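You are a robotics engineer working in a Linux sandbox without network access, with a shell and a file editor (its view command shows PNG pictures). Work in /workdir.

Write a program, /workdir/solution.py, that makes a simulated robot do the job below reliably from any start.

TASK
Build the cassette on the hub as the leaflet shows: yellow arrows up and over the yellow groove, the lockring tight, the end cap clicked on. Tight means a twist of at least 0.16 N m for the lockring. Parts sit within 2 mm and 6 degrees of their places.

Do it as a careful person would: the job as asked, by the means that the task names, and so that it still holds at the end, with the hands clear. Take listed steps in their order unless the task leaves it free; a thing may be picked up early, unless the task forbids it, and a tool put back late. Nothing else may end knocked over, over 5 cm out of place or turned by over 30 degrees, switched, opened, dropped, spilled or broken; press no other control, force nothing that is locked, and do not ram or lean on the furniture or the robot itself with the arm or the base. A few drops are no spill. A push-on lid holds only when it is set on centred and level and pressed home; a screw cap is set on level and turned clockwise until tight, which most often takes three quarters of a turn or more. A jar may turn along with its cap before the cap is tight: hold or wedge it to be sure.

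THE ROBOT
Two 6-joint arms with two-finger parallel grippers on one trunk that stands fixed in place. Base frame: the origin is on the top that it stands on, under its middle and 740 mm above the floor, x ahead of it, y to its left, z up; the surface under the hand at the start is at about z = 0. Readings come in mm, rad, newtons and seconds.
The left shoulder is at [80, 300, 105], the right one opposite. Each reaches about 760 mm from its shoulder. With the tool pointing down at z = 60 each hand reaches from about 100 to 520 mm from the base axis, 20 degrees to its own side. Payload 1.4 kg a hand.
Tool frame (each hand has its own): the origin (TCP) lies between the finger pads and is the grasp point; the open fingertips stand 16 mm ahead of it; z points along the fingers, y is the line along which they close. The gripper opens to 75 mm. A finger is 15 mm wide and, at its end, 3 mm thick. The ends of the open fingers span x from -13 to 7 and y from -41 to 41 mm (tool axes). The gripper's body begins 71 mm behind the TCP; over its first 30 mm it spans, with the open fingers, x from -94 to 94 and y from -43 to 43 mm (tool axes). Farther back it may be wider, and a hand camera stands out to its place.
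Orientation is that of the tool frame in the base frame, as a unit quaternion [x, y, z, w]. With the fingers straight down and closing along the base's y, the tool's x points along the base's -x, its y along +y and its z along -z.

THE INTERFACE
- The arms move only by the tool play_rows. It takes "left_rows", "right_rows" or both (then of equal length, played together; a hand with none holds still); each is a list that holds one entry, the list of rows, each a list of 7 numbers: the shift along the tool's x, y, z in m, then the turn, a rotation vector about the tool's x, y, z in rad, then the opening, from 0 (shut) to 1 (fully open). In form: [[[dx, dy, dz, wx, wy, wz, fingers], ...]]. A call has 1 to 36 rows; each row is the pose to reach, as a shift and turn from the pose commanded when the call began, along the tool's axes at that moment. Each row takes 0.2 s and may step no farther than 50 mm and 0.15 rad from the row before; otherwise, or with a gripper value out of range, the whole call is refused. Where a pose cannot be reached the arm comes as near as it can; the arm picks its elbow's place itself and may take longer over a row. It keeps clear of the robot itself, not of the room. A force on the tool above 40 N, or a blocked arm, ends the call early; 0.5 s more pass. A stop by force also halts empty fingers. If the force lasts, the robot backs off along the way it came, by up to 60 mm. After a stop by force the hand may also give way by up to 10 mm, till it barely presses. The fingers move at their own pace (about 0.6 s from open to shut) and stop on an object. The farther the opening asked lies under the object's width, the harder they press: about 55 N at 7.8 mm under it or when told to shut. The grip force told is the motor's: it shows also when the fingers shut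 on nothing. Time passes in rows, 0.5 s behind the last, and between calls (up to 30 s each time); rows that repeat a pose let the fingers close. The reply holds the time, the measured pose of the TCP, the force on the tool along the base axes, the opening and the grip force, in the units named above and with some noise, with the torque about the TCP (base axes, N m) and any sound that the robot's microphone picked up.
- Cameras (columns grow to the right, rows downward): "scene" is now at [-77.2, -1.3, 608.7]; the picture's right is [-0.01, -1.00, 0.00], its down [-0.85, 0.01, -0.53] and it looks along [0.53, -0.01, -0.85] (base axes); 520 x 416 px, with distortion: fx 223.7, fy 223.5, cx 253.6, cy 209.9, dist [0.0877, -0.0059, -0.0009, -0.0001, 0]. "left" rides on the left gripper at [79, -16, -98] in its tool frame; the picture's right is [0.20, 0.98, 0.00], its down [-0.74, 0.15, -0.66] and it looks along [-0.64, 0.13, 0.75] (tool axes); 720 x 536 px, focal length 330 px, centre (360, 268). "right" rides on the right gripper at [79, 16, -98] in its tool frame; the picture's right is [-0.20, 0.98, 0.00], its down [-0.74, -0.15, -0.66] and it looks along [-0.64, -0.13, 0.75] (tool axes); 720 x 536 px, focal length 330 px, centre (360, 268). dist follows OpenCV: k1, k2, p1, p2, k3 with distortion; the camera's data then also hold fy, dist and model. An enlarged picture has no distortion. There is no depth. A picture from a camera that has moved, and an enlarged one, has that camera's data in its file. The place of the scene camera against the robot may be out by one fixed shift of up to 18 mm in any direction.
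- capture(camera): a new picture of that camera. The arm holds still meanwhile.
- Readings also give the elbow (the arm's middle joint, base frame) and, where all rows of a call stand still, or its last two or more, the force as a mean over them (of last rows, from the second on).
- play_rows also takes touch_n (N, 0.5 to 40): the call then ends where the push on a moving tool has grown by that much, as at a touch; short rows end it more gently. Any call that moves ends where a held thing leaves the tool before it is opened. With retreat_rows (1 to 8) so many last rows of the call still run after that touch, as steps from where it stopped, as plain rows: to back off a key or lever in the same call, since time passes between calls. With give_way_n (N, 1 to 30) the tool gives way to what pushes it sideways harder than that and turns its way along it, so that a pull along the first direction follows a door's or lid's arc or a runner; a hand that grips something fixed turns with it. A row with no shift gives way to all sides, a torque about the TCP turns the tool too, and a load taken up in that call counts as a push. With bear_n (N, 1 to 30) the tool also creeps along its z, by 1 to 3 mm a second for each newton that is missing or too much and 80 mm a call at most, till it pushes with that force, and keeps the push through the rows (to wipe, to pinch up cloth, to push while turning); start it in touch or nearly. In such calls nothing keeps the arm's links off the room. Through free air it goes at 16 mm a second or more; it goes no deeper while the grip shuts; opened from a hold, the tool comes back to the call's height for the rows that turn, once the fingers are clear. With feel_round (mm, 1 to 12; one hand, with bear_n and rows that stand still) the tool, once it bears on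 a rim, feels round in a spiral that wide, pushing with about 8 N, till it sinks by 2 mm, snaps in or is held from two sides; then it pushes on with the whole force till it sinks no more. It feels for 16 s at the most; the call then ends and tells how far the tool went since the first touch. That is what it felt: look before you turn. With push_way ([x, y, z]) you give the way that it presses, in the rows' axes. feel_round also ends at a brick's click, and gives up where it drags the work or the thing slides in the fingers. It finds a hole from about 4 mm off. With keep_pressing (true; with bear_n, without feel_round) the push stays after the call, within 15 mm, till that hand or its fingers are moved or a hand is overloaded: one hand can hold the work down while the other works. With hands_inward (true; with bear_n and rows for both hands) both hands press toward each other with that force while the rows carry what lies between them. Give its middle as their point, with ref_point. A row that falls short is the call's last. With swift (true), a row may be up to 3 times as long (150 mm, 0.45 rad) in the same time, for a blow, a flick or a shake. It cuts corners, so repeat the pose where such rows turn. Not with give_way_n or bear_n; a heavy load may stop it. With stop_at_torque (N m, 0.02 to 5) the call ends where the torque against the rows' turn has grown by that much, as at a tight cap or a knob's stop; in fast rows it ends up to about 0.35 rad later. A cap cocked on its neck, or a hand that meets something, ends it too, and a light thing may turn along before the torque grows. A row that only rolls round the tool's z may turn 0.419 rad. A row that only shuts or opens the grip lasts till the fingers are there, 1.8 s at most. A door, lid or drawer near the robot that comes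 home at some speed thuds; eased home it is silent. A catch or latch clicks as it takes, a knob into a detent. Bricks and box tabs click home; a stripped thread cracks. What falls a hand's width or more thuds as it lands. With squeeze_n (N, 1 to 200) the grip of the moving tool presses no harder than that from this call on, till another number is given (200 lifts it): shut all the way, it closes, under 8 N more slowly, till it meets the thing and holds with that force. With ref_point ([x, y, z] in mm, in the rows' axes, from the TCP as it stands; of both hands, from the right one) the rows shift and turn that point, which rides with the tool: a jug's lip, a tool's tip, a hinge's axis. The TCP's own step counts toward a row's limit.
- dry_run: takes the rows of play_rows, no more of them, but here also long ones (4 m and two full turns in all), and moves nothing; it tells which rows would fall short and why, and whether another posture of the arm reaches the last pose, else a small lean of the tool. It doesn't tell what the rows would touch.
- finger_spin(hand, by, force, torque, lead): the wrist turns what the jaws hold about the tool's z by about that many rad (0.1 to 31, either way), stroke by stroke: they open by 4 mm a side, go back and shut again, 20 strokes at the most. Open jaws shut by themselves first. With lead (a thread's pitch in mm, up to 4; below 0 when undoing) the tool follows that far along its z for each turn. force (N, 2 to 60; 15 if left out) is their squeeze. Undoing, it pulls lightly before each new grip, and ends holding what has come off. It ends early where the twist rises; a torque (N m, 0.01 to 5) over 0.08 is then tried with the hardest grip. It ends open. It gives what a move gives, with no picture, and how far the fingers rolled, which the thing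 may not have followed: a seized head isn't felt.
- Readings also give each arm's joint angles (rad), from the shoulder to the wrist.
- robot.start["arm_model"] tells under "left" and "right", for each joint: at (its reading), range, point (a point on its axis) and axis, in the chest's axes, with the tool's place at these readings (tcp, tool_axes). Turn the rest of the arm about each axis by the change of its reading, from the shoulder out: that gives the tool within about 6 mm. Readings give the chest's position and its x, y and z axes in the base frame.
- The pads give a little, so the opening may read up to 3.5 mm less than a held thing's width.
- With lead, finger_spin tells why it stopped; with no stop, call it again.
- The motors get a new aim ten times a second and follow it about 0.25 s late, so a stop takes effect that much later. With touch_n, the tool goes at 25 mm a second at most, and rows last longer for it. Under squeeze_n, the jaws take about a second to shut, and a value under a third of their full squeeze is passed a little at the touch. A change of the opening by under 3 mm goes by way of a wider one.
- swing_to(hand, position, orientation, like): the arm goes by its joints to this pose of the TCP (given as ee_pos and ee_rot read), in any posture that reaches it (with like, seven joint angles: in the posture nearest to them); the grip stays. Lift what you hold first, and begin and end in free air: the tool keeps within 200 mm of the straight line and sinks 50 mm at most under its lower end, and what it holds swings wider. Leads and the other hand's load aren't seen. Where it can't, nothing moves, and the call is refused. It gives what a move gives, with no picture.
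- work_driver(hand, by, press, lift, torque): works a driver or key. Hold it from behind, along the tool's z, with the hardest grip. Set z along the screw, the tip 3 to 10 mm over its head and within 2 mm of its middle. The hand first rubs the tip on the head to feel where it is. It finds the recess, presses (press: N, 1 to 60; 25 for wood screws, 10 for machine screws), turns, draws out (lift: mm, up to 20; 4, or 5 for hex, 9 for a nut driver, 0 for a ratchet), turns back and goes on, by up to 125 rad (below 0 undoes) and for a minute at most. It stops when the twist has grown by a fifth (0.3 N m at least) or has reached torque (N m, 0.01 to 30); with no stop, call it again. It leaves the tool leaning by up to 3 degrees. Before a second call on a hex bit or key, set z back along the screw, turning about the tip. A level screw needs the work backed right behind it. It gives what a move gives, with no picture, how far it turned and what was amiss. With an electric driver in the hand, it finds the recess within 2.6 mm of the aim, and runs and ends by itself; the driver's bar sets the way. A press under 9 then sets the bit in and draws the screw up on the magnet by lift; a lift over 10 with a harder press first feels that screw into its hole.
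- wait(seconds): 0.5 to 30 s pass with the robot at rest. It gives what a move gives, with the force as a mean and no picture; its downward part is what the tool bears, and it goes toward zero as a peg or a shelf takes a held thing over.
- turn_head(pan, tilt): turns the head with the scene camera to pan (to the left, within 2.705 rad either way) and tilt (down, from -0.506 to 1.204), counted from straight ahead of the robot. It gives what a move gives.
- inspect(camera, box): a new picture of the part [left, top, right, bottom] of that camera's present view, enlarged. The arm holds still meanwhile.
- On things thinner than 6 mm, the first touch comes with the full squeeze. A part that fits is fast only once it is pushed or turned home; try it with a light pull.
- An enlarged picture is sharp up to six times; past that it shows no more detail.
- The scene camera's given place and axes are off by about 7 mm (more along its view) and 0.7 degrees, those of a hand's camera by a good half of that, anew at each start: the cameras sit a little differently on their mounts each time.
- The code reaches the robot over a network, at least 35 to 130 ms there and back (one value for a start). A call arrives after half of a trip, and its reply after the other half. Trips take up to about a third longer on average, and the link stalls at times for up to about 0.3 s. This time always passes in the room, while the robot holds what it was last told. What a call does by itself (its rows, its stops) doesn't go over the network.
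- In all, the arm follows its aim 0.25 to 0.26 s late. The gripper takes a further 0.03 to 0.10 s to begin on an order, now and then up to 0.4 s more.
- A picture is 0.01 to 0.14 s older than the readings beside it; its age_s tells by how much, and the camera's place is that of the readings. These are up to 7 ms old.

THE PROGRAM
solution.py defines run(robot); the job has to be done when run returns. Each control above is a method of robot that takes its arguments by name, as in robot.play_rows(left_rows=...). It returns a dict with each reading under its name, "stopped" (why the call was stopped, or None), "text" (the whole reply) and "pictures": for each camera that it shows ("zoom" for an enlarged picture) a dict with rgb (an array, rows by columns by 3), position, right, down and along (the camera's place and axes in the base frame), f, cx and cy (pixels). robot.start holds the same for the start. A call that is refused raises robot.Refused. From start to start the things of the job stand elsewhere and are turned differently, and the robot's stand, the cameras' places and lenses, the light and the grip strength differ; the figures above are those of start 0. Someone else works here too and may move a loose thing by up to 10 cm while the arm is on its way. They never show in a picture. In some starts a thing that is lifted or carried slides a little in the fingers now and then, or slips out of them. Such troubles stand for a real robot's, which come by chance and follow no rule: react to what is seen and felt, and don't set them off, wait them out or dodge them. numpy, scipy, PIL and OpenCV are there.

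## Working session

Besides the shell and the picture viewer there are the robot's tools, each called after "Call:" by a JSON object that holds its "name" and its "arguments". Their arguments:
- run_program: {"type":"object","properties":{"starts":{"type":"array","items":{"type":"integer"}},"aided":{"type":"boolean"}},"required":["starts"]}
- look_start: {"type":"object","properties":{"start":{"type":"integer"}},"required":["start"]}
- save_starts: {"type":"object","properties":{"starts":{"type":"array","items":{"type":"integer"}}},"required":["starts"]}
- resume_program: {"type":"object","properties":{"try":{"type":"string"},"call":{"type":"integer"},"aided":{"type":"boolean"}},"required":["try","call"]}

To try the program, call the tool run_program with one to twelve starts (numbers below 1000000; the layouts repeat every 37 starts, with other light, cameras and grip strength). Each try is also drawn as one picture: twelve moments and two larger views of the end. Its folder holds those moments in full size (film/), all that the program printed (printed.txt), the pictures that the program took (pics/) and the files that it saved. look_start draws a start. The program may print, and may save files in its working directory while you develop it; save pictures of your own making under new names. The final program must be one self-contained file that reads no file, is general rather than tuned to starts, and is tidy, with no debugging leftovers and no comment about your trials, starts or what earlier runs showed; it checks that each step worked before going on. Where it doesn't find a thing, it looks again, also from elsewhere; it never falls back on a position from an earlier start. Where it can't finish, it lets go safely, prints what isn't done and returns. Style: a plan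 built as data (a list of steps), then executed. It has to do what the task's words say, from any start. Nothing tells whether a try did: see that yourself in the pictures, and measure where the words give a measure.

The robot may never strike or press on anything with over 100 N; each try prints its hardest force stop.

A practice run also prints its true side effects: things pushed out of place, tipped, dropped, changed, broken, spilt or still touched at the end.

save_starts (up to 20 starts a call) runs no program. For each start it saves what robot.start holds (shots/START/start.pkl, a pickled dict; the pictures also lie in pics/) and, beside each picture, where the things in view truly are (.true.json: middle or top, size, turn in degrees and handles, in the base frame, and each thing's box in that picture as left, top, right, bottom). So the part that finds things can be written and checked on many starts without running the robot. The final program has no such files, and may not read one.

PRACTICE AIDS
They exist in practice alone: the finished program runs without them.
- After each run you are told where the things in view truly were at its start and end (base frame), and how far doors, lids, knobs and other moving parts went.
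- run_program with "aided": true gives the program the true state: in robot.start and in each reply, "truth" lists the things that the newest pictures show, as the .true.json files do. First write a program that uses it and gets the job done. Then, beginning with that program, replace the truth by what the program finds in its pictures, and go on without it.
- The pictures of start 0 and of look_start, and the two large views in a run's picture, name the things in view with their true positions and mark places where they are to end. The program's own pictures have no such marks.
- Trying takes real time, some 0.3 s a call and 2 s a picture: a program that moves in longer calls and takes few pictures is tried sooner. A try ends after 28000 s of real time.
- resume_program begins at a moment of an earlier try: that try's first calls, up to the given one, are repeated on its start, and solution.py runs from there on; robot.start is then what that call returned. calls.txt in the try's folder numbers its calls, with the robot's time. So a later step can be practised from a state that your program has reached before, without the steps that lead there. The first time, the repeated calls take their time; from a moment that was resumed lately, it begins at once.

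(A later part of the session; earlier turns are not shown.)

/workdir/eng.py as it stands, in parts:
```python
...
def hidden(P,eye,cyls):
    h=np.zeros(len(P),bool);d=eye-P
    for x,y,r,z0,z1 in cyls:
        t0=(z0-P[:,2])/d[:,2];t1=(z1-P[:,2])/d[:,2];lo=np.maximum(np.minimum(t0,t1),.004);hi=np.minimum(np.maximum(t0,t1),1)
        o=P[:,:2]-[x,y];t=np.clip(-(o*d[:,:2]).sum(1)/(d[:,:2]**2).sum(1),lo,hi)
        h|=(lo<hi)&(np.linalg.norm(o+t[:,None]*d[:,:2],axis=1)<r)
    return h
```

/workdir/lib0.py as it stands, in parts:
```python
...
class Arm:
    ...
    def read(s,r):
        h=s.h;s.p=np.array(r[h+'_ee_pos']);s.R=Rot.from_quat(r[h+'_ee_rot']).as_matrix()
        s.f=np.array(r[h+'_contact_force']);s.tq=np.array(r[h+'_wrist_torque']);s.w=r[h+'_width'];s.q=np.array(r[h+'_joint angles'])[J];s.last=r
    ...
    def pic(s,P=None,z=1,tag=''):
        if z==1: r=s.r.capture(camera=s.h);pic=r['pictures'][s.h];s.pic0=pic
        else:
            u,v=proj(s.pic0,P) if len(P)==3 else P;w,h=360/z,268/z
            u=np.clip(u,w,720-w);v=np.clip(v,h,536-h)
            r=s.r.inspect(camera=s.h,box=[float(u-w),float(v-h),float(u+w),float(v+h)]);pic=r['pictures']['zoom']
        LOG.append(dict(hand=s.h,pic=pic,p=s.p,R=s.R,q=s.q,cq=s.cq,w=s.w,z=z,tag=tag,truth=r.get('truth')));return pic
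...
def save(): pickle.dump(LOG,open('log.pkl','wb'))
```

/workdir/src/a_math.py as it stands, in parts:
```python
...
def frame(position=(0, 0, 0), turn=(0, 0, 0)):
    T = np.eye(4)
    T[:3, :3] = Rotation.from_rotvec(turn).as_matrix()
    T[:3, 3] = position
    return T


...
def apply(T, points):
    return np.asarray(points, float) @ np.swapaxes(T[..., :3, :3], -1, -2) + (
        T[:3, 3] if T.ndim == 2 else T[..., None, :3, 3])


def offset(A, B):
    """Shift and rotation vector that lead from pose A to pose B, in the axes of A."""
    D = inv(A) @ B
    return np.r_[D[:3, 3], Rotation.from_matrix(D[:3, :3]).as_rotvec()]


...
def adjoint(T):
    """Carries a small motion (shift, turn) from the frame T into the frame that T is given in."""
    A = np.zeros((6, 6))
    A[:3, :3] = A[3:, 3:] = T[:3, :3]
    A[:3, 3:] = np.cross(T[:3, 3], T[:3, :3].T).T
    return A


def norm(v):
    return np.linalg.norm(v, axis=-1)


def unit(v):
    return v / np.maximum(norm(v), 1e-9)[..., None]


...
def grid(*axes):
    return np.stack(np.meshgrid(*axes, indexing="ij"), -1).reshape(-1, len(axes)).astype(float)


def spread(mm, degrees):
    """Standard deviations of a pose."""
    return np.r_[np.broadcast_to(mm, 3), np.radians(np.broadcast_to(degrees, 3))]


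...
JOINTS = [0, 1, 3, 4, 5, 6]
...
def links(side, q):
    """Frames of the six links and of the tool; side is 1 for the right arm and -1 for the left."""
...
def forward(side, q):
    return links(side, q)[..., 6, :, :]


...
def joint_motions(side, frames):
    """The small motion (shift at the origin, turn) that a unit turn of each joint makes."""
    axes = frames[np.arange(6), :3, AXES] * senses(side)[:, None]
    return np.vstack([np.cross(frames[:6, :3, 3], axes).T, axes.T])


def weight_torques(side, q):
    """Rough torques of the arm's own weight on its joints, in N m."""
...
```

```bash
cd /workdir; cat > t.py <<'E'
exec(open('src/a_math.py').read())
import pickle,glob
np.set_printoptions(precision=2,suppress=True,linewidth=190)
D=pickle.load(open('runs/013_start0/D.pkl','rb'))
p0=np.array([340,-60,190.])
for tag,cp,cR,r,p in D:
    q=np.array(r['right_joint angles'])[JOINTS];F=forward(1,q)
    s=''
    if p: 
        C=np.eye(4);C[:3]=np.c_[p['right'],p['down'],p['along'],p['position']];s=str(p['position'])+str(1000*p['along'])
    print(tag[:5].ljust(5),cp-p0,'ee',np.array(r['right_ee_pos'])-p0,'fk',F[:3,3]-p0,(q*1000).round().astype(int),(np.array(r['right_ee_rot'])*1000).astype(int),s)
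E
python t.py
```

```text
first [-0. -0. -0.] ee [1.4 0.3 0.5] fk [1.23 0.49 0.64] [ 723  168 1396 1145 1653  178] [-253  942   57  211] [ 234.6 -102.2  246.6][ 848.4  336.6 -408.6]
wait  [-0. -0. -0.] ee [1.6 0.2 0.4] fk [1.19 0.57 0.64] [ 723  168 1396 1145 1653  180] [-253  943   57  210] [ 234.7 -102.1  246.5][ 848.4  336.2 -408.8]
wait  [-0. -0. -0.] ee [1.6 0.2 0.4] fk [1.19 0.57 0.64] [ 723  168 1396 1145 1653  180] [-253  943   57  210] [ 234.7 -102.1  246.5][ 848.4  336.3 -408.8]
wait  [-0. -0. -0.] ee [1.6 0.2 0.4] fk [1.19 0.57 0.64] [ 723  168 1396 1145 1653  180] [-253  943   57  210] [ 234.7 -102.1  246.5][ 848.4  336.3 -408.8]
wait  [-0. -0. -0.] ee [1.6 0.3 0.4] fk [1.19 0.57 0.64] [ 723  168 1396 1145 1653  180] [-253  943   57  210] [ 234.7 -102.   246.5][ 848.5  336.3 -408.7]
hold  [0. 0. 0.] ee [1.6 0.3 0.4] fk [1.19 0.57 0.64] [ 723  168 1396 1145 1653  180] [-253  943   57  210] [ 234.7 -102.   246.5][ 848.5  336.3 -408.7]
hold  [0. 0. 0.] ee [1.6 0.3 0.4] fk [1.19 0.57 0.64] [ 723  168 1396 1145 1653  180] [-253  943   57  210] [ 234.7 -102.   246.5][ 848.5  336.3 -408.7]
hold  [0. 0. 0.] ee [1.6 0.3 0.5] fk [1.19 0.57 0.64] [ 723  168 1396 1145 1653  180] [-253  943   57  210] [ 234.7 -102.   246.5][ 848.5  336.3 -408.6]
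x     [0.2 0.  0. ] ee [1.7 0.3 0.5] fk [1.19 0.57 0.64] [ 723  168 1396 1145 1653  180] [-253  943   57  210] [ 234.7 -102.   246.5][ 848.5  336.3 -408.6]
wait  [0.2 0.  0. ] ee [1.7 0.3 0.5] fk [1.19 0.57 0.64] [ 723  168 1396 1145 1653  180] [-253  943   57  210] 
x     [0.4 0.  0. ] ee [1.7 0.2 0.5] fk [1.19 0.57 0.64] [ 723  168 1396 1145 1653  180] [-253  943   57  210] [ 234.7 -102.1  246.6][ 848.6  336.3 -408.5]
wait  [0.4 0.  0. ] ee [1.6 0.2 0.5] fk [1.19 0.57 0.64] [ 723  168 1396 1145 1653  180] [-253  943   57  210] 
x     [0.6 0.  0. ] ee [1.4 0.  0.4] fk [0.83 0.25 0.51] [ 723  168 1396 1147 1653  180] [-253  943   57  210] [ 234.5 -102.2  246.7][ 848.2  335.9 -409.7]
wait  [0.6 0.  0. ] ee [1.5 0.  0.5] fk [0.83 0.25 0.51] [ 723  168 1396 1147 1653  180] [-253  943   57  210] 
x     [1. 0. 0.] ee [1.3 0.3 0.5] fk [0.59 0.53 0.51] [ 724  168 1396 1147 1653  180] [-254  943   57  210] [ 234.4 -102.   246.7][ 848.1  336.3 -409.5]
wait  [1. 0. 0.] ee [1.3 0.3 0.5] fk [0.83 0.25 0.51] [ 723  168 1396 1147 1653  180] [-254  943   57  210] 
x     [1.5 0.  0. ] ee [ 1.6 -0.1  0.5] fk [0.83 0.25 0.51] [ 723  168 1396 1147 1653  180] [-253  943   57  210] [ 234.7 -102.3  246.7][ 848.5  335.4 -409.4]
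wait  [1.5 0.  0. ] ee [ 1.7 -0.1  0.5] fk [0.83 0.25 0.51] [ 723  168 1396 1147 1653  180] [-253  943   57  210] 
x     [2. 0. 0.] ee [ 1.7 -0.1  0.5] fk [0.83 0.25 0.51] [ 723  168 1396 1147 1653  180] [-253  943   57  210] [ 234.7 -102.3  246.7][ 848.5  335.4 -409.3]
wait  [2. 0. 0.] ee [ 1.7 -0.1  0.6] fk [0.83 0.25 0.51] [ 723  168 1396 1147 1653  180] [-253  943   57  210] 
x     [3. 0. 0.] ee [2.1 0.4 0.7] fk [1.29 0.66 1.08] [ 723  169 1393 1147 1653  180] [-253  943   57  210] [ 235.1 -101.9  246.9][ 848.8  335.9 -408.2]
wait  [3. 0. 0.] ee [2.1 0.4 0.8] fk [1.29 0.66 1.08] [ 723  169 1393 1147 1653  180] [-253  943   57  210] 
x     [4. 0. 0.] ee [2.7 0.  0.5] fk [ 2.43 -0.44  0.38] [ 719  171 1393 1147 1653  178] [-253  943   56  211] [ 235.9 -102.4  246.7][ 849.1  335.  -408.5]
wait  [4. 0. 0.] ee [2.7 0.  0.5] fk [ 2.43 -0.44  0.38] [ 719  171 1393 1147 1653  178] [-253  943   56  211] 
x     [6. 0. 0.] ee [4.6 0.9 0.9] fk [4.31 1.1  0.52] [ 719  180 1382 1148 1653  176] [-253  943   56  211] [ 237.5 -101.1  246.7][ 849.3  335.2 -407.8]
wait  [6. 0. 0.] ee [4.6 0.9 0.9] fk [4.31 1.1  0.52] [ 719  180 1382 1148 1653  176] [-253  943   56  211] 
plain [0. 0. 0.] ee [-0.5  0.  -1.9] fk [-0.73 -0.21 -1.52] [ 726  169 1401 1150 1656  182] [-255  943   54  206] 
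dithe [-0. -0. -0.] ee [-0.1 -0.3 -1.3] fk [-0.08 -0.07 -0.78] [ 726  166 1403 1145 1658  182] [-254  943   55  209] 
plain [0. 0. 0.] ee [-0.8  0.5 -2. ] fk [-0.78  0.19 -2.2 ] [ 728  171 1401 1150 1660  188] [-253  944   53  205] 
dithe [-0. -0. -0.] ee [-0.5 -0.5  0. ] fk [-0.76 -0.08  0.36] [ 728  164 1401 1148 1660  183] [-253  943   55  209] 
plain [0. 0. 0.] ee [ 1.1 -1.5 -2.2] fk [ 0.88 -1.13 -2.08] [ 721  166 1408 1141 1655  180] [-253  943   55  208] 
dithe [-0. -0. -0.] ee [ 0.6 -0.5 -1.4] fk [ 0.24 -0.33 -1.07] [ 724  164 1407 1141 1656  182] [-253  943   56  209] 
plain [0. 0. 0.] ee [ 2.  -1.2 -1. ] fk [ 1.42 -0.99 -1.18] [ 719  166 1405 1141 1651  176] [-253  943   57  209] 
dithe [-0. -0. -0.] ee [ 0.  -0.1  0.3] fk [-0.09 -0.34 -0.09] [ 724  171 1393 1155 1655  183] [-253  944   55  207] 
plain [0. 0. 0.] ee [-0.4  1.  -0.4] fk [-0.92  0.89 -0.76] [ 728  168 1400 1148 1655  183] [-254  943   56  208] 
dithe [-0. -0. -0.] ee [ 0.6 -0.9 -0.8] fk [ 0.32 -0.86 -1.05] [ 723  168 1401 1148 1656  180] [-253  943   54  209] 
plain [0. 0. 0.] ee [ 0.  -1.8  0.6] fk [-0.24 -1.69  0.93] [ 723  162 1401 1150 1658  182] [-251  943   54  210] 
dithe [-0. -0. -0.] ee [ 0.  -0.7 -1.6] fk [-0.44 -0.78 -1.82] [ 726  162 1412 1140 1660  183] [-252  943   54  210] 
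plain [0. 0. 0.] ee [-0.6  1.5 -4. ] fk [-0.7   1.25 -4.31] [ 730  173 1407 1143 1660  188] [-253  944   53  205] 
dithe [-0. -0. -0.] ee [ 0.4 -0.3 -1. ] fk [ 0.17 -0.78 -0.67] [ 724  162 1408 1141 1658  183] [-252  943   55  210] 
plain [0. 0. 0.] ee [ 0.4 -0.1 -0.8] fk [ 0.7  -0.31 -0.48] [ 724  162 1408 1138 1658  183] [-252  943   56  211] 
dithe [-0. -0. -0.] ee [-0.4 -0.1 -1.5] fk [-0.61 -0.04 -1.23] [ 726  162 1410 1140 1656  183] [-253  943   55  209] 
plain [0. 0. 0.] ee [-0.9 -1.3  0.1] fk [-0.98 -1.35  0.35] [ 724  152 1417 1136 1656  183] [-251  943   57  212] 
dithe [-0. -0. -0.] ee [-0.7 -1.1  0.1] fk [-0.81 -1.2   0.4 ] [ 724  164 1400 1152 1656  183] [-253  943   55  208] 
plain [0. 0. 0.] ee [-0.7  0.3  0.1] fk [-0.36 -0.15  0.44] [ 726  159 1408 1140 1658  185] [-252  943   57  212] 
dithe [-0. -0. -0.] ee [ 0.1 -0.5 -1. ] fk [-0.3  -0.38 -1.39] [ 726  166 1405 1145 1658  180] [-254  943   54  208] 
```

```bash
cd /workdir
cat > src/b_belief.py <<'E'


# -------------------------------------------------------------------------------------- belief

class Belief:
    """The joint covariance of all estimates. The estimates themselves are held by the nodes."""

    def __init__(self):
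        self.cover = np.zeros((0, 0))
        self.nodes = []

    def enrol(self, node, sigma):
        known = len(self.cover)
        self.cover = np.pad(self.cover, (0, len(sigma)))
        self.cover[known:, known:] = np.diag(np.square(sigma))
        self.nodes.append(node)
        return slice(known, known + len(sigma))

    def nudge(self, step):
        for node in self.nodes:
            node.nudge(step[node.rows])

    def keep(self):
        return self.cover.copy(), [node.value for node in self.nodes]

    def restore(self, kept):
        self.cover = kept[0].copy()
        for node, value in zip(self.nodes, kept[1]):
            node.value = value

    def carry(self, rows, law, noise):
        """Replaces some errors by a linear function of all errors plus fresh noise."""
        self.cover[rows] = law @ self.cover
        self.cover[:, rows] = self.cover @ law.T
        self.cover[rows, rows] += np.diag(np.square(noise))

    def measure(self, law, miss, sigma):
        gain = self.cover @ law.T @ np.linalg.inv(law @ self.cover @ law.T + np.diag(np.square(sigma)))
        self.nudge(gain @ miss)
        self.cover -= gain @ law @ self.cover


class Node:
    """A frame whose pose in its parent's frame is estimated."""

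    def __init__(self, belief, parent, value, sigma):
        self.belief, self.parent, self.value = belief, parent, value
        self.rows = belief.enrol(self, sigma)

    def pose(self):
        return self.parent.pose() @ self.value if self.parent else self.value

    def motion(self):
        """How the frame moves in the base frame with each of the errors."""
        law = self.parent.motion() if self.parent else np.zeros((6, len(self.belief.cover)))
        law[:, self.rows] += adjoint(self.pose())
        return law

    def against(self, other):
        """How the frame moves against another one with each of the errors, in its own axes."""
        return adjoint(inv(self.pose())) @ (self.motion() - other.motion())

    def doubt(self, other):
        law = self.against(other)
        return np.sqrt(np.abs(np.diag(law @ self.belief.cover @ law.T)))

    def nudge(self, step):
        if step.any():
            self.value = self.value @ frame(step[:3], step[3:])

    def attach(self, parent, noise):
        """Lets the frame ride with another one from now on."""
        self.belief.carry(self.rows, self.against(parent), noise)
        self.parent, self.value = parent, inv(parent.pose()) @ self.pose()

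    def loosen(self, noise):
        self.attach(self.parent, noise)

    def put(self, parent, value, sigma):
        self.belief.carry(self.rows, np.zeros((6, len(self.belief.cover))), sigma)
        self.parent, self.value = parent, value


class Joints(Node):
    """The tool frame of an arm. A true joint angle is its reading plus a fixed offset, a sag
    under the arm's weight and a rest that changes as the arm moves."""

    OFFSET = np.radians([1.5, 1.5, 1.5, 2.5, 2.5, 2.5])
    SAG = np.radians([0, 0.15, 0.2, 0.8, 0.8, 0])
    REST = np.radians([0.15, 0.15, 0.15, 0.3, 0.3, 0.3])

    def __init__(self, belief, side, q):
        super().__init__(belief, None, np.zeros(18), np.r_[self.OFFSET, self.SAG, self.REST])
        self.side, self.q, self.load = side, q, weight_torques(side, q)

    def moved_to(self, q):
        fade = np.exp(-norm(q - self.q) / 0.5)
        rows = slice(self.rows.stop - 6, self.rows.stop)
        self.belief.carry(rows, fade * np.eye(len(self.belief.cover))[rows], self.REST * np.sqrt(1 - fade ** 2))
        self.value = np.r_[self.value[:12], fade * self.value[12:]]
        self.q, self.load = q, weight_torques(self.side, q)

    def true(self):
        return self.q + self.value[:6] + self.value[6:12] * self.load + self.value[12:]

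    def reading_for(self, q):
        rest = self.value[12:] * np.exp(-norm(q - self.true()) / 0.5)
        return q - self.value[:6] - self.value[6:12] * weight_torques(self.side, q - self.value[:6]) - rest

    def pose(self):
        return forward(self.side, self.true())

    def motion(self):
        law = np.zeros((6, len(self.belief.cover)))
        turns = joint_motions(self.side, links(self.side, self.true()))
        law[:, self.rows] = np.hstack([turns, turns * self.load, turns])
        return law

    def nudge(self, step):
        self.value = self.value + step
E
cat > src/c_shapes.py <<'E'


# -------------------------------------------------------------------------------------- shapes

def circle(radius, count, centre=(0, 0)):
    """Points and outward normals of a circle; a negative radius makes a bore."""
    angles = (np.arange(count) + 0.5) * 2 * np.pi / count
    normals = np.c_[np.cos(angles), np.sin(angles)]
    return centre + abs(radius) * normals, np.sign(radius) * normals


def polyline(corners, step):
    """Points and normals along a line that has the material on its left."""
    corners = np.asarray(corners, float)
    points, normals = [], []
    for a, b in zip(corners, corners[1:]):
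        count = max(1, round(norm(b - a) / step))
        points += [a + (b - a) * (k + 0.5) / count for k in range(count)]
        normals += [unit(b - a)[::-1] * [1, -1]] * count
    return np.array(points), np.array(normals)


def rectangle(x, y, step, corner=8.0):
    points, normals = polyline([(-x, -y), (x, -y), (x, y), (-x, y), (-x, -y)], step)
    straight = (np.abs(points) < [x - corner, y - corner]).any(1)
    return points[straight], normals[straight]


def around(line, angles):
    """Copies of a line, turned about the origin."""
    turns = rz(np.asarray(angles))[:, :2, :2]
    return tuple(np.concatenate(part @ np.swapaxes(turns, 1, 2)) for part in line)


def level(points, z):
    return np.c_[points, np.full(len(points), float(z))]


def box(low, high):
    """A box as a list of planes (outward normal, distance)."""
    return np.c_[np.vstack([np.eye(3), -np.eye(3)]), np.r_[high, -np.asarray(low, float)]]


def behind_rings(points, eye, rings):
    """Which points are hidden by upright hollow cylinders (x, y, inner, outer, bottom, top)."""
    x, y, inner, outer, bottom, top = np.asarray(rings, float).T[..., None]
    way = eye - points
    climb = np.where(np.abs(way[:, 2]) < 1e-6, 1e-6, way[:, 2])
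    a, b = (bottom + 0.2 - points[:, 2]) / climb, (top - 0.2 - points[:, 2]) / climb
    first, last = np.maximum(np.minimum(a, b), 0.5 / norm(way)), np.minimum(np.maximum(a, b), 1)
    dx, dy = points[:, 0] - x, points[:, 1] - y
    nearest = np.clip(-(dx * way[:, 0] + dy * way[:, 1]) / (norm(way[:, :2]) ** 2 + 1e-9), first, last)
    radii = [np.hypot(dx + t * way[:, 0], dy + t * way[:, 1]) for t in (nearest, first, last)]
    return ((first < last) & (radii[0] < outer - 0.2) & (np.maximum(*radii[1:]) > inner + 0.2)).any(0)


def behind_planes(points, eye, planes):
    """Which points are hidden by a convex body."""
    outside = points @ planes[:, :3].T - planes[:, 3]
    rate = (eye - points) @ planes[:, :3].T
    cut = -outside / np.where(np.abs(rate) < 1e-9, 1e-9, rate)
    return np.where(rate < 0, cut, 0).max(1).clip(0) < np.where(rate >= 0, cut, 1).min(1).clip(None, 1)


def behind_balls(points, eye, centres, radii):
    way = eye - points
    part = np.clip(((centres[:, None] - points) * way).sum(-1) / norm(way) ** 2, 0, 1)
    return (norm(points + part[..., None] * way - centres[:, None]) < radii[:, None]).any(0)


class Shape:
    """What a thing looks like: upright walls, the rings that it fills, and coloured spots."""

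    def __init__(self, slack=(0.06, 0.1)):
        self.walls, self.rings, self.spots = [], [], []
        self.slack = spread(*slack)

    def wall(self, line, bottom, top, foot=True):
        self.walls.append((*line, bottom, top, foot))
        return self

    def tube(self, outer, bottom, top, inner=0.0, centre=(0, 0), foot=True, step=2.5):
        self.rings.append((*centre, inner or -1, outer, bottom, top))
        if inner:
            self.wall(circle(-inner, round(6.3 * inner / step), centre), bottom, top, foot)
        return self.wall(circle(outer, max(10, round(6.3 * outer / step)), centre), bottom, top, foot)

    def spot(self, colour, points, z, wanted=True):
        self.spots.append((colour, level(points, z), wanted))
        return self

    def outline(self, eye):
        """Points on the edges that face the eye, with their tangents and outward normals."""
        found = []
        for points, normals, bottom, top, foot in self.walls:
            facing = ((eye[:2] - points) * normals).sum(1)
            along = level(normals[:, ::-1] * [-1, 1], 0)
            for z, open_to_eye, wanted in ((top, eye[2] > top, True), (bottom, eye[2] < bottom, foot)):
                seen = wanted & (open_to_eye | (facing > 0))
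                found.append(np.hstack([level(points, z), along, level(normals, 0)])[seen])
        for x, y, _, radius, bottom, top in self.rings:
            away = eye[:2] - (x, y)
            if top - bottom > 4.5 and norm(away) > 1.5 * radius:
                half = np.degrees(np.arccos(radius / norm(away)))
                for out in around([unit(away)[None]], [-half, half])[0]:
                    found.append([[*((x, y) + radius * out), z, 0, 0, 1, *out, 0]
                                  for z in np.linspace(bottom + 1.5, top - 1.5, min(6, round((top - bottom) / 2.5)))])
        found = np.vstack(found)
        tall = [ring for ring in self.rings if ring[5] - ring[4] > 4.5]
        if tall:
            found = found[~behind_rings(found[:, :3], eye, tall)]
        return found[:, :3], found[:, 3:6], found[:, 6:]


class FingerShape(Shape):
    """The edges of the open fingers as the hand's own camera sees them."""

    INNER = [(-8.7, 38.25, 13.6), (-14.3, 37.65, 5.0), (-19.3, 37.85, -0.3), (-27.2, 38.3, -9.4)]
    OUTER = [(5.1, 42.5, 3.0), (5.25, 44.85, -10.8), (5.3, 46.9, -16.9), (5.3, 54.5, -34.6)]

    def __init__(self):
        super().__init__((0.1, 0.05))
        edges = []
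        for corners, out in ((np.array(self.INNER), -1), (np.array(self.OUTER), 1)):
            edges += [[*(a + (b - a) * t), *unit(b - a), 0, out, 0]
                      for a, b in zip(corners, corners[1:]) for t in np.linspace(0.1, 0.9, 6)]
        self.edges = np.vstack([edges, np.array(edges) * np.tile([1, -1, 1], 3)])
        self.spots = [("black", self.edges[::2, :3] + k * self.edges[::2, 6:], k < 0) for k in (-1.2, 1.5)]

    def outline(self, eye):
        return self.edges[:, :3], self.edges[:, 3:6], self.edges[:, 6:]


def plate_shape(x, y, colour, slack):
    """A base plate with a screw in each corner."""
    shape = Shape(slack).wall(rectangle(x, y, (x + y) / 20), 0, PLATE, foot=False)
    for centre in grid([7.7 - x, x - 7.7], [7.7 - y, y - 7.7]):
        shape.wall(circle(3.25, 10, centre), PLATE, PLATE + 0.3, foot=False)
    shape.spot(colour, rectangle(x - 7, y - 7, (x + y) / 10)[0], PLATE)
    return shape.spot(colour, rectangle(x + 9, y + 9, (x + y) / 10)[0], PLATE, False)


def stand_shape():
    shape = plate_shape(42, 60, "blue", (0.25, 0.15))
    shape.tube(28.6, 91.6, 94.6, foot=False, step=5)
    shape.rings += [(0, 0, -1, 29, 8, 45), (0, 0, -1, 19, 45, 102)]
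    return shape


def freehub_shape():
    """The splined body and the axle's end; the origin is the middle of the body's top."""
    shape = Shape().tube(9.43, -5, 3.0, foot=False, step=1.5).tube(7.3, 3.0, 12.0, foot=False, step=1.5)
    shape.wall(circle(-15.0, 48), -5, 0, foot=False).tube(20.1, -39.2, -36.2, foot=False, step=3)
    shape.rings.append((0, 0, 15.0, 17.2, -36.2, -0.5))
    return shape.spot("red", circle(15.8, 24)[0], -0.3).spot("red", circle(6, 8)[0], 12, False)


def tray_shape():
    shape = plate_shape(131, 135, "grey", (0.25, 0.1))
    for centre in POSTS:
        shape.tube(14.45, 24, 27.7, centre=centre, foot=False, step=4)
        shape.rings.append((*centre, -1, 20.5, PLATE, 24))
    return shape


def pitch_radius(teeth):
    return 6.35 / np.sin(np.pi / teeth)


def sprocket_shape(teeth, collar=0.0):
    """The x axis is the yellow arrow; the origin is the middle of the underside."""
    pitch, half = pitch_radius(teeth), 180 / teeth
    seat = [pitch - 4 * np.cos(a) + 4j * np.sin(a) for a in np.radians([0, -25, -50, -75])]
    flank = [pitch + 2 + 1.3j] + [z * np.exp(1j * np.radians(half)) for z in seat[::-1]]
    tooth = np.r_[np.conj(flank[::-1]), flank]
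    shape = Shape().wall(around(polyline(np.c_[tooth.real, tooth.imag], 2.5), 2 * half * np.arange(teeth)),
                         collar, collar + SHEET)
    shape.rings.append((0, 0, 16.4, pitch + 1.5, collar, collar + SHEET))
    shape.radius, shape.height, shape.teeth = pitch + 2, collar + SHEET, teeth
    return shape


def spacer_shape():
    shape = Shape().tube(21.3, 0, SPACER, inner=17.65, step=2)
    shape.radius, shape.height, shape.teeth = 21.3, SPACER, 0
    return shape


PLATE, SHEET, SPACER, TOP = 7.7, 1.6, 2.35, 141.2
POSTS = [(x, y) for x in (-96, -24, 48) for y in (105, 35, -35, -105) if (x, y) != (48, 35)]
E
cat > src/d_vision.py <<'E'


# -------------------------------------------------------------------------------------- vision

def ramp(value, low, high):
    return np.clip((value - low) / (high - low), 0, 1).astype(np.float32)


class Picture:
    """A picture without distortion, taken by the camera of a node."""

    WAYS = 6

    def __init__(self, data, camera):
        self.camera, self.rgb = camera, np.asarray(data["rgb"])
        self.focal, self.centre = float(data["f"]), np.array([data["cx"], data["cy"]], float)
        self.size = np.array(self.rgb.shape[1::-1])
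        self.tone = cv2.GaussianBlur(np.sqrt(self.rgb.astype(np.float32) + 4), (0, 0), 0.9)
        dx, dy = (cv2.Sobel(self.tone, cv2.CV_32F, *way, scale=1 / 8) for way in ((1, 0), (0, 1)))
        xx, xy, yy = (dx * dx).sum(2), (dx * dy).sum(2), (dy * dy).sum(2)
        self.grain = float(np.sqrt(np.percentile(xx[::4, ::4], 40))) + 0.015
        angles = np.arange(self.WAYS) * np.pi / self.WAYS
        across = [np.sqrt(np.abs(c * c * xx + 2 * c * s * xy + s * s * yy))
                  for c, s in zip(np.cos(angles).tolist(), np.sin(angles).tolist())]
        self.edges = []
        for k in range(self.WAYS):
            clear = np.maximum(across[k] - 1.5 * across[k - self.WAYS // 2] - 2 * self.grain, 0)
            self.edges.append(clear / (clear + 0.2))
        self.maps = {}

    def colour(self, name):
        if name not in self.maps:
            r, g, b = np.log(cv2.GaussianBlur(self.rgb.astype(np.float32), (0, 0), 0.8) + 8).transpose(2, 0, 1)
            self.maps[name] = {
                "red": lambda: ramp(r - np.maximum(g, b), 0.45, 0.8),
                "blue": lambda: ramp(b - r, 0.3, 0.55) * ramp(g - r, 0, 0.15),
                "purple": lambda: ramp(np.minimum(r, b) - g, 0.15, 0.4),
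                "yellow": lambda: ramp(g - b, 0.7, 1.0) * ramp(r - g, 0.75, 0.55),
                "grey": lambda: ramp(r - b, 0.4, 0.2) * ramp(g, 5.2, 4.9),
                "white": lambda: ramp(r - b, 0.45, 0.3) * ramp(g, 4.9, 5.15),
                "black": lambda: ramp(np.maximum(r, g), 4.35, 3.95),
            }[name]()
        return self.maps[name]

    def pixels(self, points):
        """Image places of points that are given in the camera's frame."""
        return points[..., :2] / np.maximum(points[..., 2:], 1) * self.focal + self.centre

    def project(self, points):
        return self.pixels(apply(inv(self.camera.pose()), points))

    def ground(self, pixel, z):
        """Where the line of sight through a pixel meets a level."""
        eye = self.camera.pose()
        way = eye[:3, :3] @ np.r_[(pixel - self.centre) / self.focal, 1]
        return eye[:3, 3] + way * (z - eye[2, 3]) / way[2]

    def inside(self, pixels, border=4):
        return ((pixels > border) & (pixels < self.size - border)).all(-1)

    def sample(self, image, pixels):
        at = np.clip(pixels, 0, self.size - 1).astype(int)
        return image[at[..., 1], at[..., 0]]

    def flow(self, view, points):
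        """How the pixels of a thing's points move with a small motion of the thing."""
        seen = apply(view, points)
        depth = np.maximum(seen[:, 2], 1)[:, None, None]
        lens = np.concatenate([np.tile(np.eye(2), (len(seen), 1, 1)), -seen[:, :2, None] / depth], 2)
        shifts = self.focal / depth * lens @ view[:3, :3]
        return np.concatenate([shifts, np.cross(points[:, None], shifts)], 2)

    def match(self, pixels, normals, scale):
        """How far along its normal the likeliest edge lies from each pixel, and its weight."""
        steps = np.arange(-2.5 * scale - 2, 2.5 * scale + 2.01, 0.5)
        line = pixels[:, None] + steps[:, None] * normals[:, None] - 0.5
        tone = sum(cv2.remap(self.tone, (line + k * (normals[:, ::-1] * [-1, 1])[:, None]).astype(np.float32),
                             None, cv2.INTER_LINEAR, borderMode=cv2.BORDER_REPLICATE) for k in (-1.5, 0, 1.5)) / 3
        slope = norm(tone[:, 2:] - tone[:, :-2])
        before, here, after = slope[:, :-2], slope[:, 1:-1], slope[:, 2:]
        places = steps[2:-2] + 0.25 * np.clip((before - after) / np.minimum(before - 2 * here + after, -1e-6), -2, 2)
        strength = np.where((here > before) & (here >= after), np.maximum(here - 2 * self.grain, 0), 0)
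        best = np.arange(len(pixels)), (strength * np.exp(-0.5 * (places / scale) ** 2)).argmax(1)
        miss, strength = places[best], strength[best]
        return miss, strength / (strength + 0.15) / (1 + (miss / scale) ** 2) ** 2


class Thing(Node):
    def __init__(self, belief, name, shape, parent, value, sigma):
        super().__init__(belief, parent, value, sigma)
        self.name, self.shape = name, shape


class Sight:
    """The visible edges of one thing in one picture."""

    def __init__(self, picture, thing, hidden):
        self.picture, self.thing = picture, thing
        self.slip = np.zeros(6)
        view, pose = self.view(), thing.pose()
        eye = picture.camera.pose()[:3, 3]

        def visible(points):
            seen = apply(view, points)
            return picture.inside(picture.pixels(seen)) & (seen[:, 2] > 20) & ~hidden(apply(pose, points), eye, thing)

        points, tangents, outward = thing.shape.outline(inv(view)[:3, 3])
        keep = visible(points)
        self.points = points[keep]
        shifts = picture.flow(view, self.points)[..., :3]
        normals = unit(np.einsum("nij,nj->ni", shifts, tangents[keep]))[:, ::-1] * [1, -1]
        self.normals = normals * np.sign(np.einsum("ni,nij,nj->n", normals, shifts, outward[keep]) + 1e-9)[:, None]
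        self.spots = [(colour, spots[visible(spots)], wanted) for colour, spots, wanted in thing.shape.spots]

    def view(self):
        return inv(self.picture.camera.pose()) @ self.thing.pose() @ frame(self.slip[:3], self.slip[3:])

    def evidence(self, scale):
        """Normal equations for the thing's pose against the camera. Edges may all look a little
        too wide, and each picture may be off as a whole by the slack of the thing's shape."""
        view = self.view()
        miss, weight = self.picture.match(self.picture.pixels(apply(view, self.points)), self.normals, scale)
        self.quality = float(weight.mean())
        law = np.c_[np.einsum("ni,nij->nj", self.normals, self.picture.flow(view, self.points)), np.ones(len(miss))]
        weight = weight / scale ** 2
        H, b = law.T @ (law * weight[:, None]), law.T @ (weight * miss)
        share = H[:6, 6] / (H[6, 6] + 1 / 0.4 ** 2)
        H, b = H[:6, :6] - np.outer(share, H[6, :6]), b[:6] - share * b[6]
        damp = np.linalg.inv(np.eye(6) + H * self.thing.shape.slack ** 2)
        return damp @ H, damp @ (b + H @ self.slip)


def search(belief, sights, random):
    """Looks for the best match of edges and colours among all likely errors, coarse to fine."""
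    laws = np.vstack([sight.thing.against(sight.picture.camera) for sight in sights])
    values, vectors = np.linalg.eigh(laws @ belief.cover @ laws.T)
    kept = values > 1e-12
    root, lift = vectors[:, kept] * np.sqrt(values[kept]), belief.cover @ laws.T @ (vectors[:, kept] / np.sqrt(values[kept]))
    groups, across = [], []
    for k, sight in enumerate(sights):
        picture, view = sight.picture, sight.view()
        some = random.permutation(len(sight.points))[:150]
        normals = sight.normals[some]
        ways = np.round(np.arctan2(normals[:, 1], normals[:, 0]) / np.pi * picture.WAYS).astype(int) % picture.WAYS
        sets = [(way, sight.points[some][ways == way], 1.0) for way in range(picture.WAYS)]
        for key, points, sign in sets + [(colour, spots, 1.0 if wanted else -1.0) for colour, spots, wanted in sight.spots]:
            if len(points):
                flow = picture.flow(view, points) @ root[6 * k:6 * k + 6]
                groups.append((picture, key, picture.pixels(apply(view, points)), flow, sign))
        across.append(np.einsum("ni,nij->nj", normals, picture.flow(view, sight.points[some]) @ root[6 * k:6 * k + 6]))
    across = np.vstack(across)
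    _, reach, axes = np.linalg.svd(across / np.sqrt(len(across)), full_matrices=False)
    if reach[0] < 1.5:
        return np.zeros(len(lift))
    axes, reach = axes[reach > 0.4], reach[reach > 0.4]
    groups = [(*group[:3], (group[3] @ axes.T).astype(np.float32), group[4]) for group in groups]
    tries = random.normal(size=(3000, len(reach))) * random.uniform(0.5, 1.6, (3000, 1))
    for scale in np.geomspace(max(reach[0] / 2.5, 2), 1.5, max(2, round(np.log2(reach[0])))):
        maps, width = {}, (2 * round(scale / 2) + 1,) * 2
        for picture, key, *_ in groups:
            if (picture, key) not in maps:
                image = picture.colour(key) if isinstance(key, str) else cv2.dilate(picture.edges[key], np.ones(width))
                maps[picture, key] = cv2.blur(cv2.blur(image, width), width)
        for _ in range(3):
            score = -0.5 * norm(tries) ** 2
            for picture, key, pixels, flow, sign in groups:
                moved = pixels + (tries.astype(np.float32) @ flow.reshape(-1, len(reach)).T).reshape(len(tries), -1, 2)
                score += 0.7 * sign * picture.sample(maps[picture, key], moved).sum(1)
            best = tries[np.argsort(-score)[:40]]
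            jitter = random.normal(size=(760, len(reach))) * np.minimum(0.6, scale / reach) * random.uniform(0.2, 1, (760, 1))
            tries = np.vstack([best, np.tile(best, (19, 1)) + jitter])
    return lift @ axes.T @ best[0]


def refine(belief, pictures, things, hidden, random):
    """Corrects the belief with what the pictures show of the things. Returns for each thing the
    share of its edges that were found."""
    def sights():
        found = [Sight(picture, thing, hidden) for picture in pictures for thing in things]
        return [sight for sight in found if len(sight.points) >= 12]

    seen = sights()
    if not seen:
        return {thing: 0.0 for thing in things}
    total = search(belief, seen, random)
    belief.nudge(total)
    seen, same = sights() or seen, np.eye(len(total))
    laws = [sight.thing.against(sight.picture.camera) for sight in seen]
    for scale in (3.0, 3.0, 2.2, 2.2, 1.6, 1.3, 1.3, 1.3):
        equations = [sight.evidence(scale) for sight in seen]
        H = sum(law.T @ part @ law for law, (part, _) in zip(laws, equations))
        b = sum(law.T @ part for law, (_, part) in zip(laws, equations))
        cover = np.linalg.solve(same + belief.cover @ H, belief.cover)
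        step = cover @ (b + H @ total) - total
        for sight, law, (H, b) in zip(seen, laws, equations):
            sight.slip = sight.thing.shape.slack ** 2 * (b - H @ law @ step)
        belief.nudge(step)
        total = total + step
    belief.cover = (cover + cover.T) / 2
    return {thing: max([sight.quality for sight in seen if sight.thing is thing], default=0.0) for thing in things}
E
cat > dev.py <<'E'
import pickle,glob,time,sys
from PIL import Image
np.set_printoptions(precision=2,suppress=True,linewidth=190)
def overlay(pic,things,hidden):
    im=pic.rgb.copy()
    for t in things:
        s=Sight(pic,t,hidden)
        for u,v in pic.pixels(apply(s.view(),s.points)): cv2.circle(im,(int((u-.5)*16),int((v-.5)*16)),18,(0,255,0),-1,cv2.LINE_AA,4)
    return im
E
cat > t.py <<'E'
for f in 'a_math b_belief c_shapes d_vision'.split(): exec(open(f'src/{f}.py').read())
exec(open('dev.py').read())
rng=np.random.default_rng(0);R=[];ims=[]
for f in sorted(glob.glob('shots/*/start.pkl')):
  s=pickle.load(open(f,'rb'))
  for h in('right','left'):
    sd=1 if h=='right' else -1
    B=Belief();tool=Node(B,None,np.eye(4),spread(0,0))
    r=np.array([-.2030*sd,.9792,0]);a=np.array([-.6430,-.1335*sd,.7542]);M=np.eye(4);M[:3]=np.c_[r,np.cross(a,r),a,[78.7,16.3*sd,-98.3]];M[:3,:3]=Rotation.from_matrix(M[:3,:3]).as_matrix()
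    cam=Node(B,tool,M,spread(2.5,.35));F=Thing(B,'f',FingerShape(),tool,np.eye(4),spread(0,0))
    t=time.time();p=Picture(s['pictures'][h],cam);hid=lambda P,e,t:np.zeros(len(P),bool)
    q=refine(B,[p],[F],hid,rng);d=offset(M,cam.value);R.append(np.r_[d[:3],np.degrees(d[3:]),q[F],p.grain,time.time()-t]);ims.append(overlay(p,[F],hid)[180:380,100:650])
R=np.array(R);print(R.mean(0),R.std(0),R.min(0),R.max(0),sep='\n')
o=np.argsort(R[:,6]);print(R[o[:8]])
Image.fromarray(np.vstack([np.hstack([ims[i] for i in o[k:k+3]]) for k in (0,3,6,60)])).save('pics/m.png')
E
python t.py
```

```text
[-0.06  0.48 -0.36 -0.05 -0.01 -0.    0.86  0.05  0.11]
[2.18 2.11 4.09 0.08 0.13 0.16 0.08 0.01 0.01]
[-7.18 -3.86 -9.22 -0.21 -0.3  -0.33  0.45  0.04  0.08]
[6.09 5.42 9.21 0.17 0.23 0.36 0.93 0.08 0.14]
[[-1.06  1.5   2.84 -0.12 -0.04  0.05  0.45  0.06  0.13]
 [-0.1   4.95 -7.85 -0.18 -0.12 -0.14  0.62  0.05  0.1 ]
 [-0.5   3.21 -7.21 -0.1  -0.02  0.08  0.67  0.05  0.13]
 [-0.82  0.69 -9.06 -0.04 -0.18 -0.12  0.68  0.06  0.11]
 [ 2.7  -2.08 -9.22  0.03 -0.03 -0.18  0.7   0.05  0.12]
 [ 2.18  0.64 -8.15 -0.04 -0.02 -0.12  0.74  0.04  0.11]
 [-1.09  0.53 -6.13 -0.11 -0.21 -0.26  0.74  0.07  0.12]
 [ 1.51  1.6   5.43 -0.07  0.18  0.21  0.77  0.04  0.1 ]]
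```

View /workdir/pics/m.png

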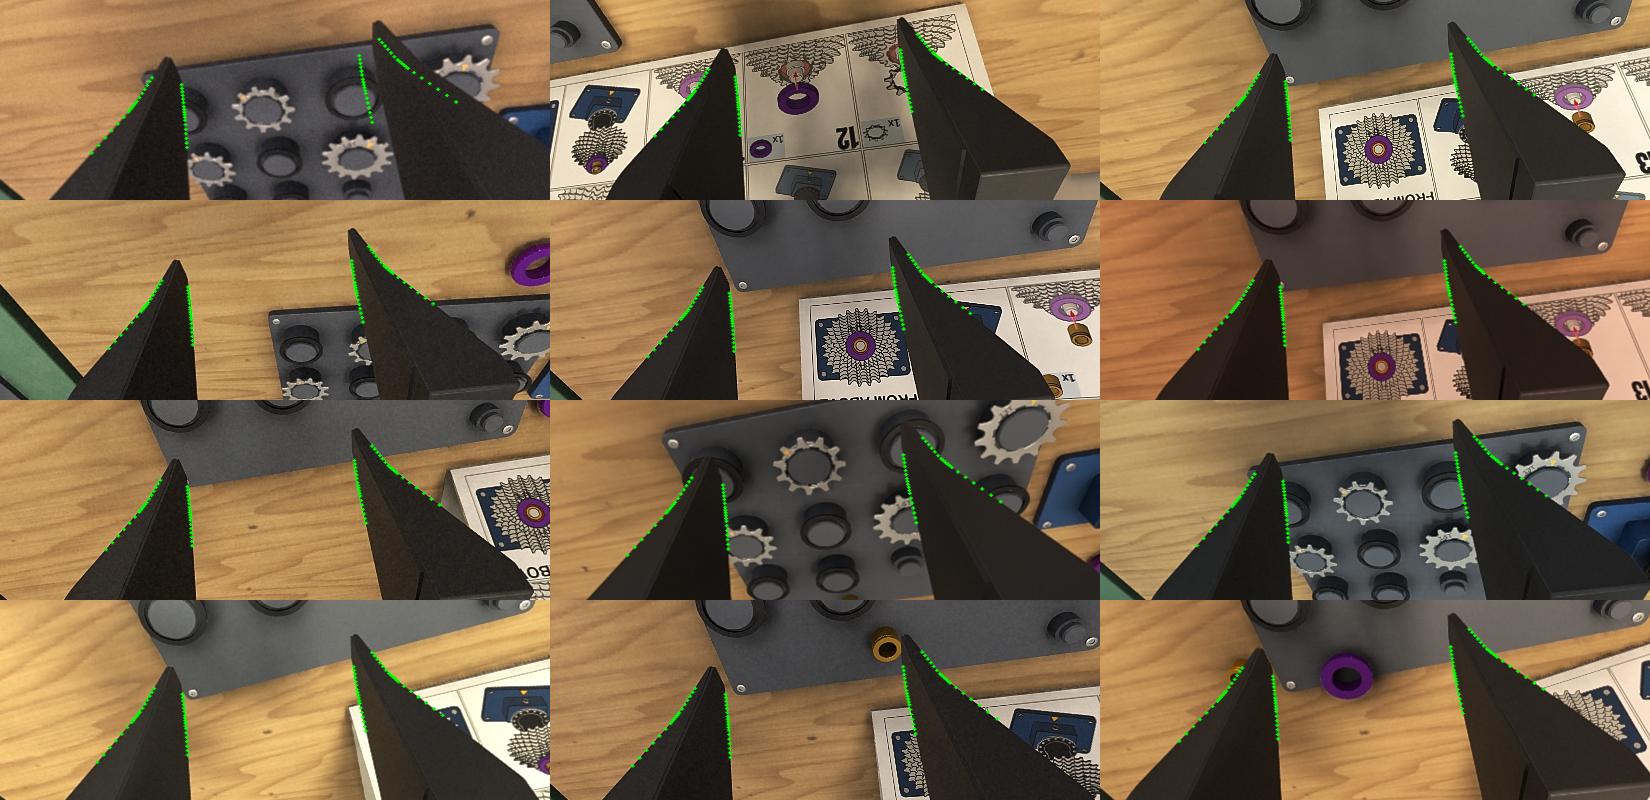

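```bash
cd /workdir; python - <<'E'
import re
s=open('src/d_vision.py').read()
s=s.replace('''class Picture:
    """A picture without''','''def balance(rgb):
    """Gains that give the table's wood its usual colour, to take out a camera's colour cast."""
    pixels = cv2.blur(np.asarray(rgb), (5, 5)).reshape(-1, 3)[::7] + 4.0
    tint = -np.diff(np.log(pixels))
    warm = (tint.sum(1) > 0.42) & (pixels[:, 0] > 90)
    if warm.sum() < 100:
        return np.ones(3, np.float32)
    counts, *bins = np.histogram2d(*tint[warm].T, bins=40, range=[(-0.2, 1.0)] * 2)
    peak = np.unravel_index(cv2.GaussianBlur(counts, (0, 0), 1.5).argmax(), counts.shape)
    wood = warm & (norm(tint - [bins[0][peak[0]], bins[1][peak[1]]]) < 0.1)
    return ((200, 158, 100) / np.median(pixels[wood], 0)).astype(np.float32)


class Picture:
    """A picture without''')
s=s.replace("self.rgb.astype(np.float32), (0, 0), 0.8) + 8)","self.rgb * self.camera.gains, (0, 0), 0.8) + 8)")
open('src/d_vision.py','w').write(s)
E
cat > t.py <<'E'
for f in 'a_math b_belief c_shapes d_vision'.split(): exec(open(f'src/{f}.py').read())
exec(open('dev.py').read())
G=[];I=[]
for f in sorted(glob.glob('shots/*/start.pkl')):
  s=pickle.load(open(f,'rb'))
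  for h in('right','left','scene'):
    im=s['pictures'][h]['rgb'];g=balance(im);G.append(g);I.append((h,s['pictures'][h]))
G=np.array(G);print(G.mean(0),G.min(0),G.max(0))
l=np.log(G);pick=[]
for v in (l[:,0]-l[:,1],l[:,1]-l[:,2],l[:,1]): o=np.argsort(v);pick+=[o[0],o[1],o[-1],o[-2]]
ims=[]
class C: pass
for i in pick:
    c=C();c.gains=G[i];p=Picture(I[i][1],c)
    cl=sum(p.colour(n)[...,None]*np.array(k) for n,k in dict(red=(255,0,0),blue=(0,0,255),purple=(200,0,200),yellow=(255,255,0),grey=(0,90,90),white=(255,255,255),black=(0,-90,-60)).items())
    ims.append(np.hstack([cv2.resize(np.clip(x,0,255).astype(np.uint8),(300,224),interpolation=cv2.INTER_AREA) for x in (p.rgb,p.rgb*G[i],cl)]))
Image.fromarray(np.vstack([np.hstack(ims[k:k+2]) for k in range(0,12,2)])).save('pics/m.png')
E
python t.py
```

```text
[1.17 1.21 1.16] [0.87 0.85 0.83] [1.71 1.88 1.89]
```

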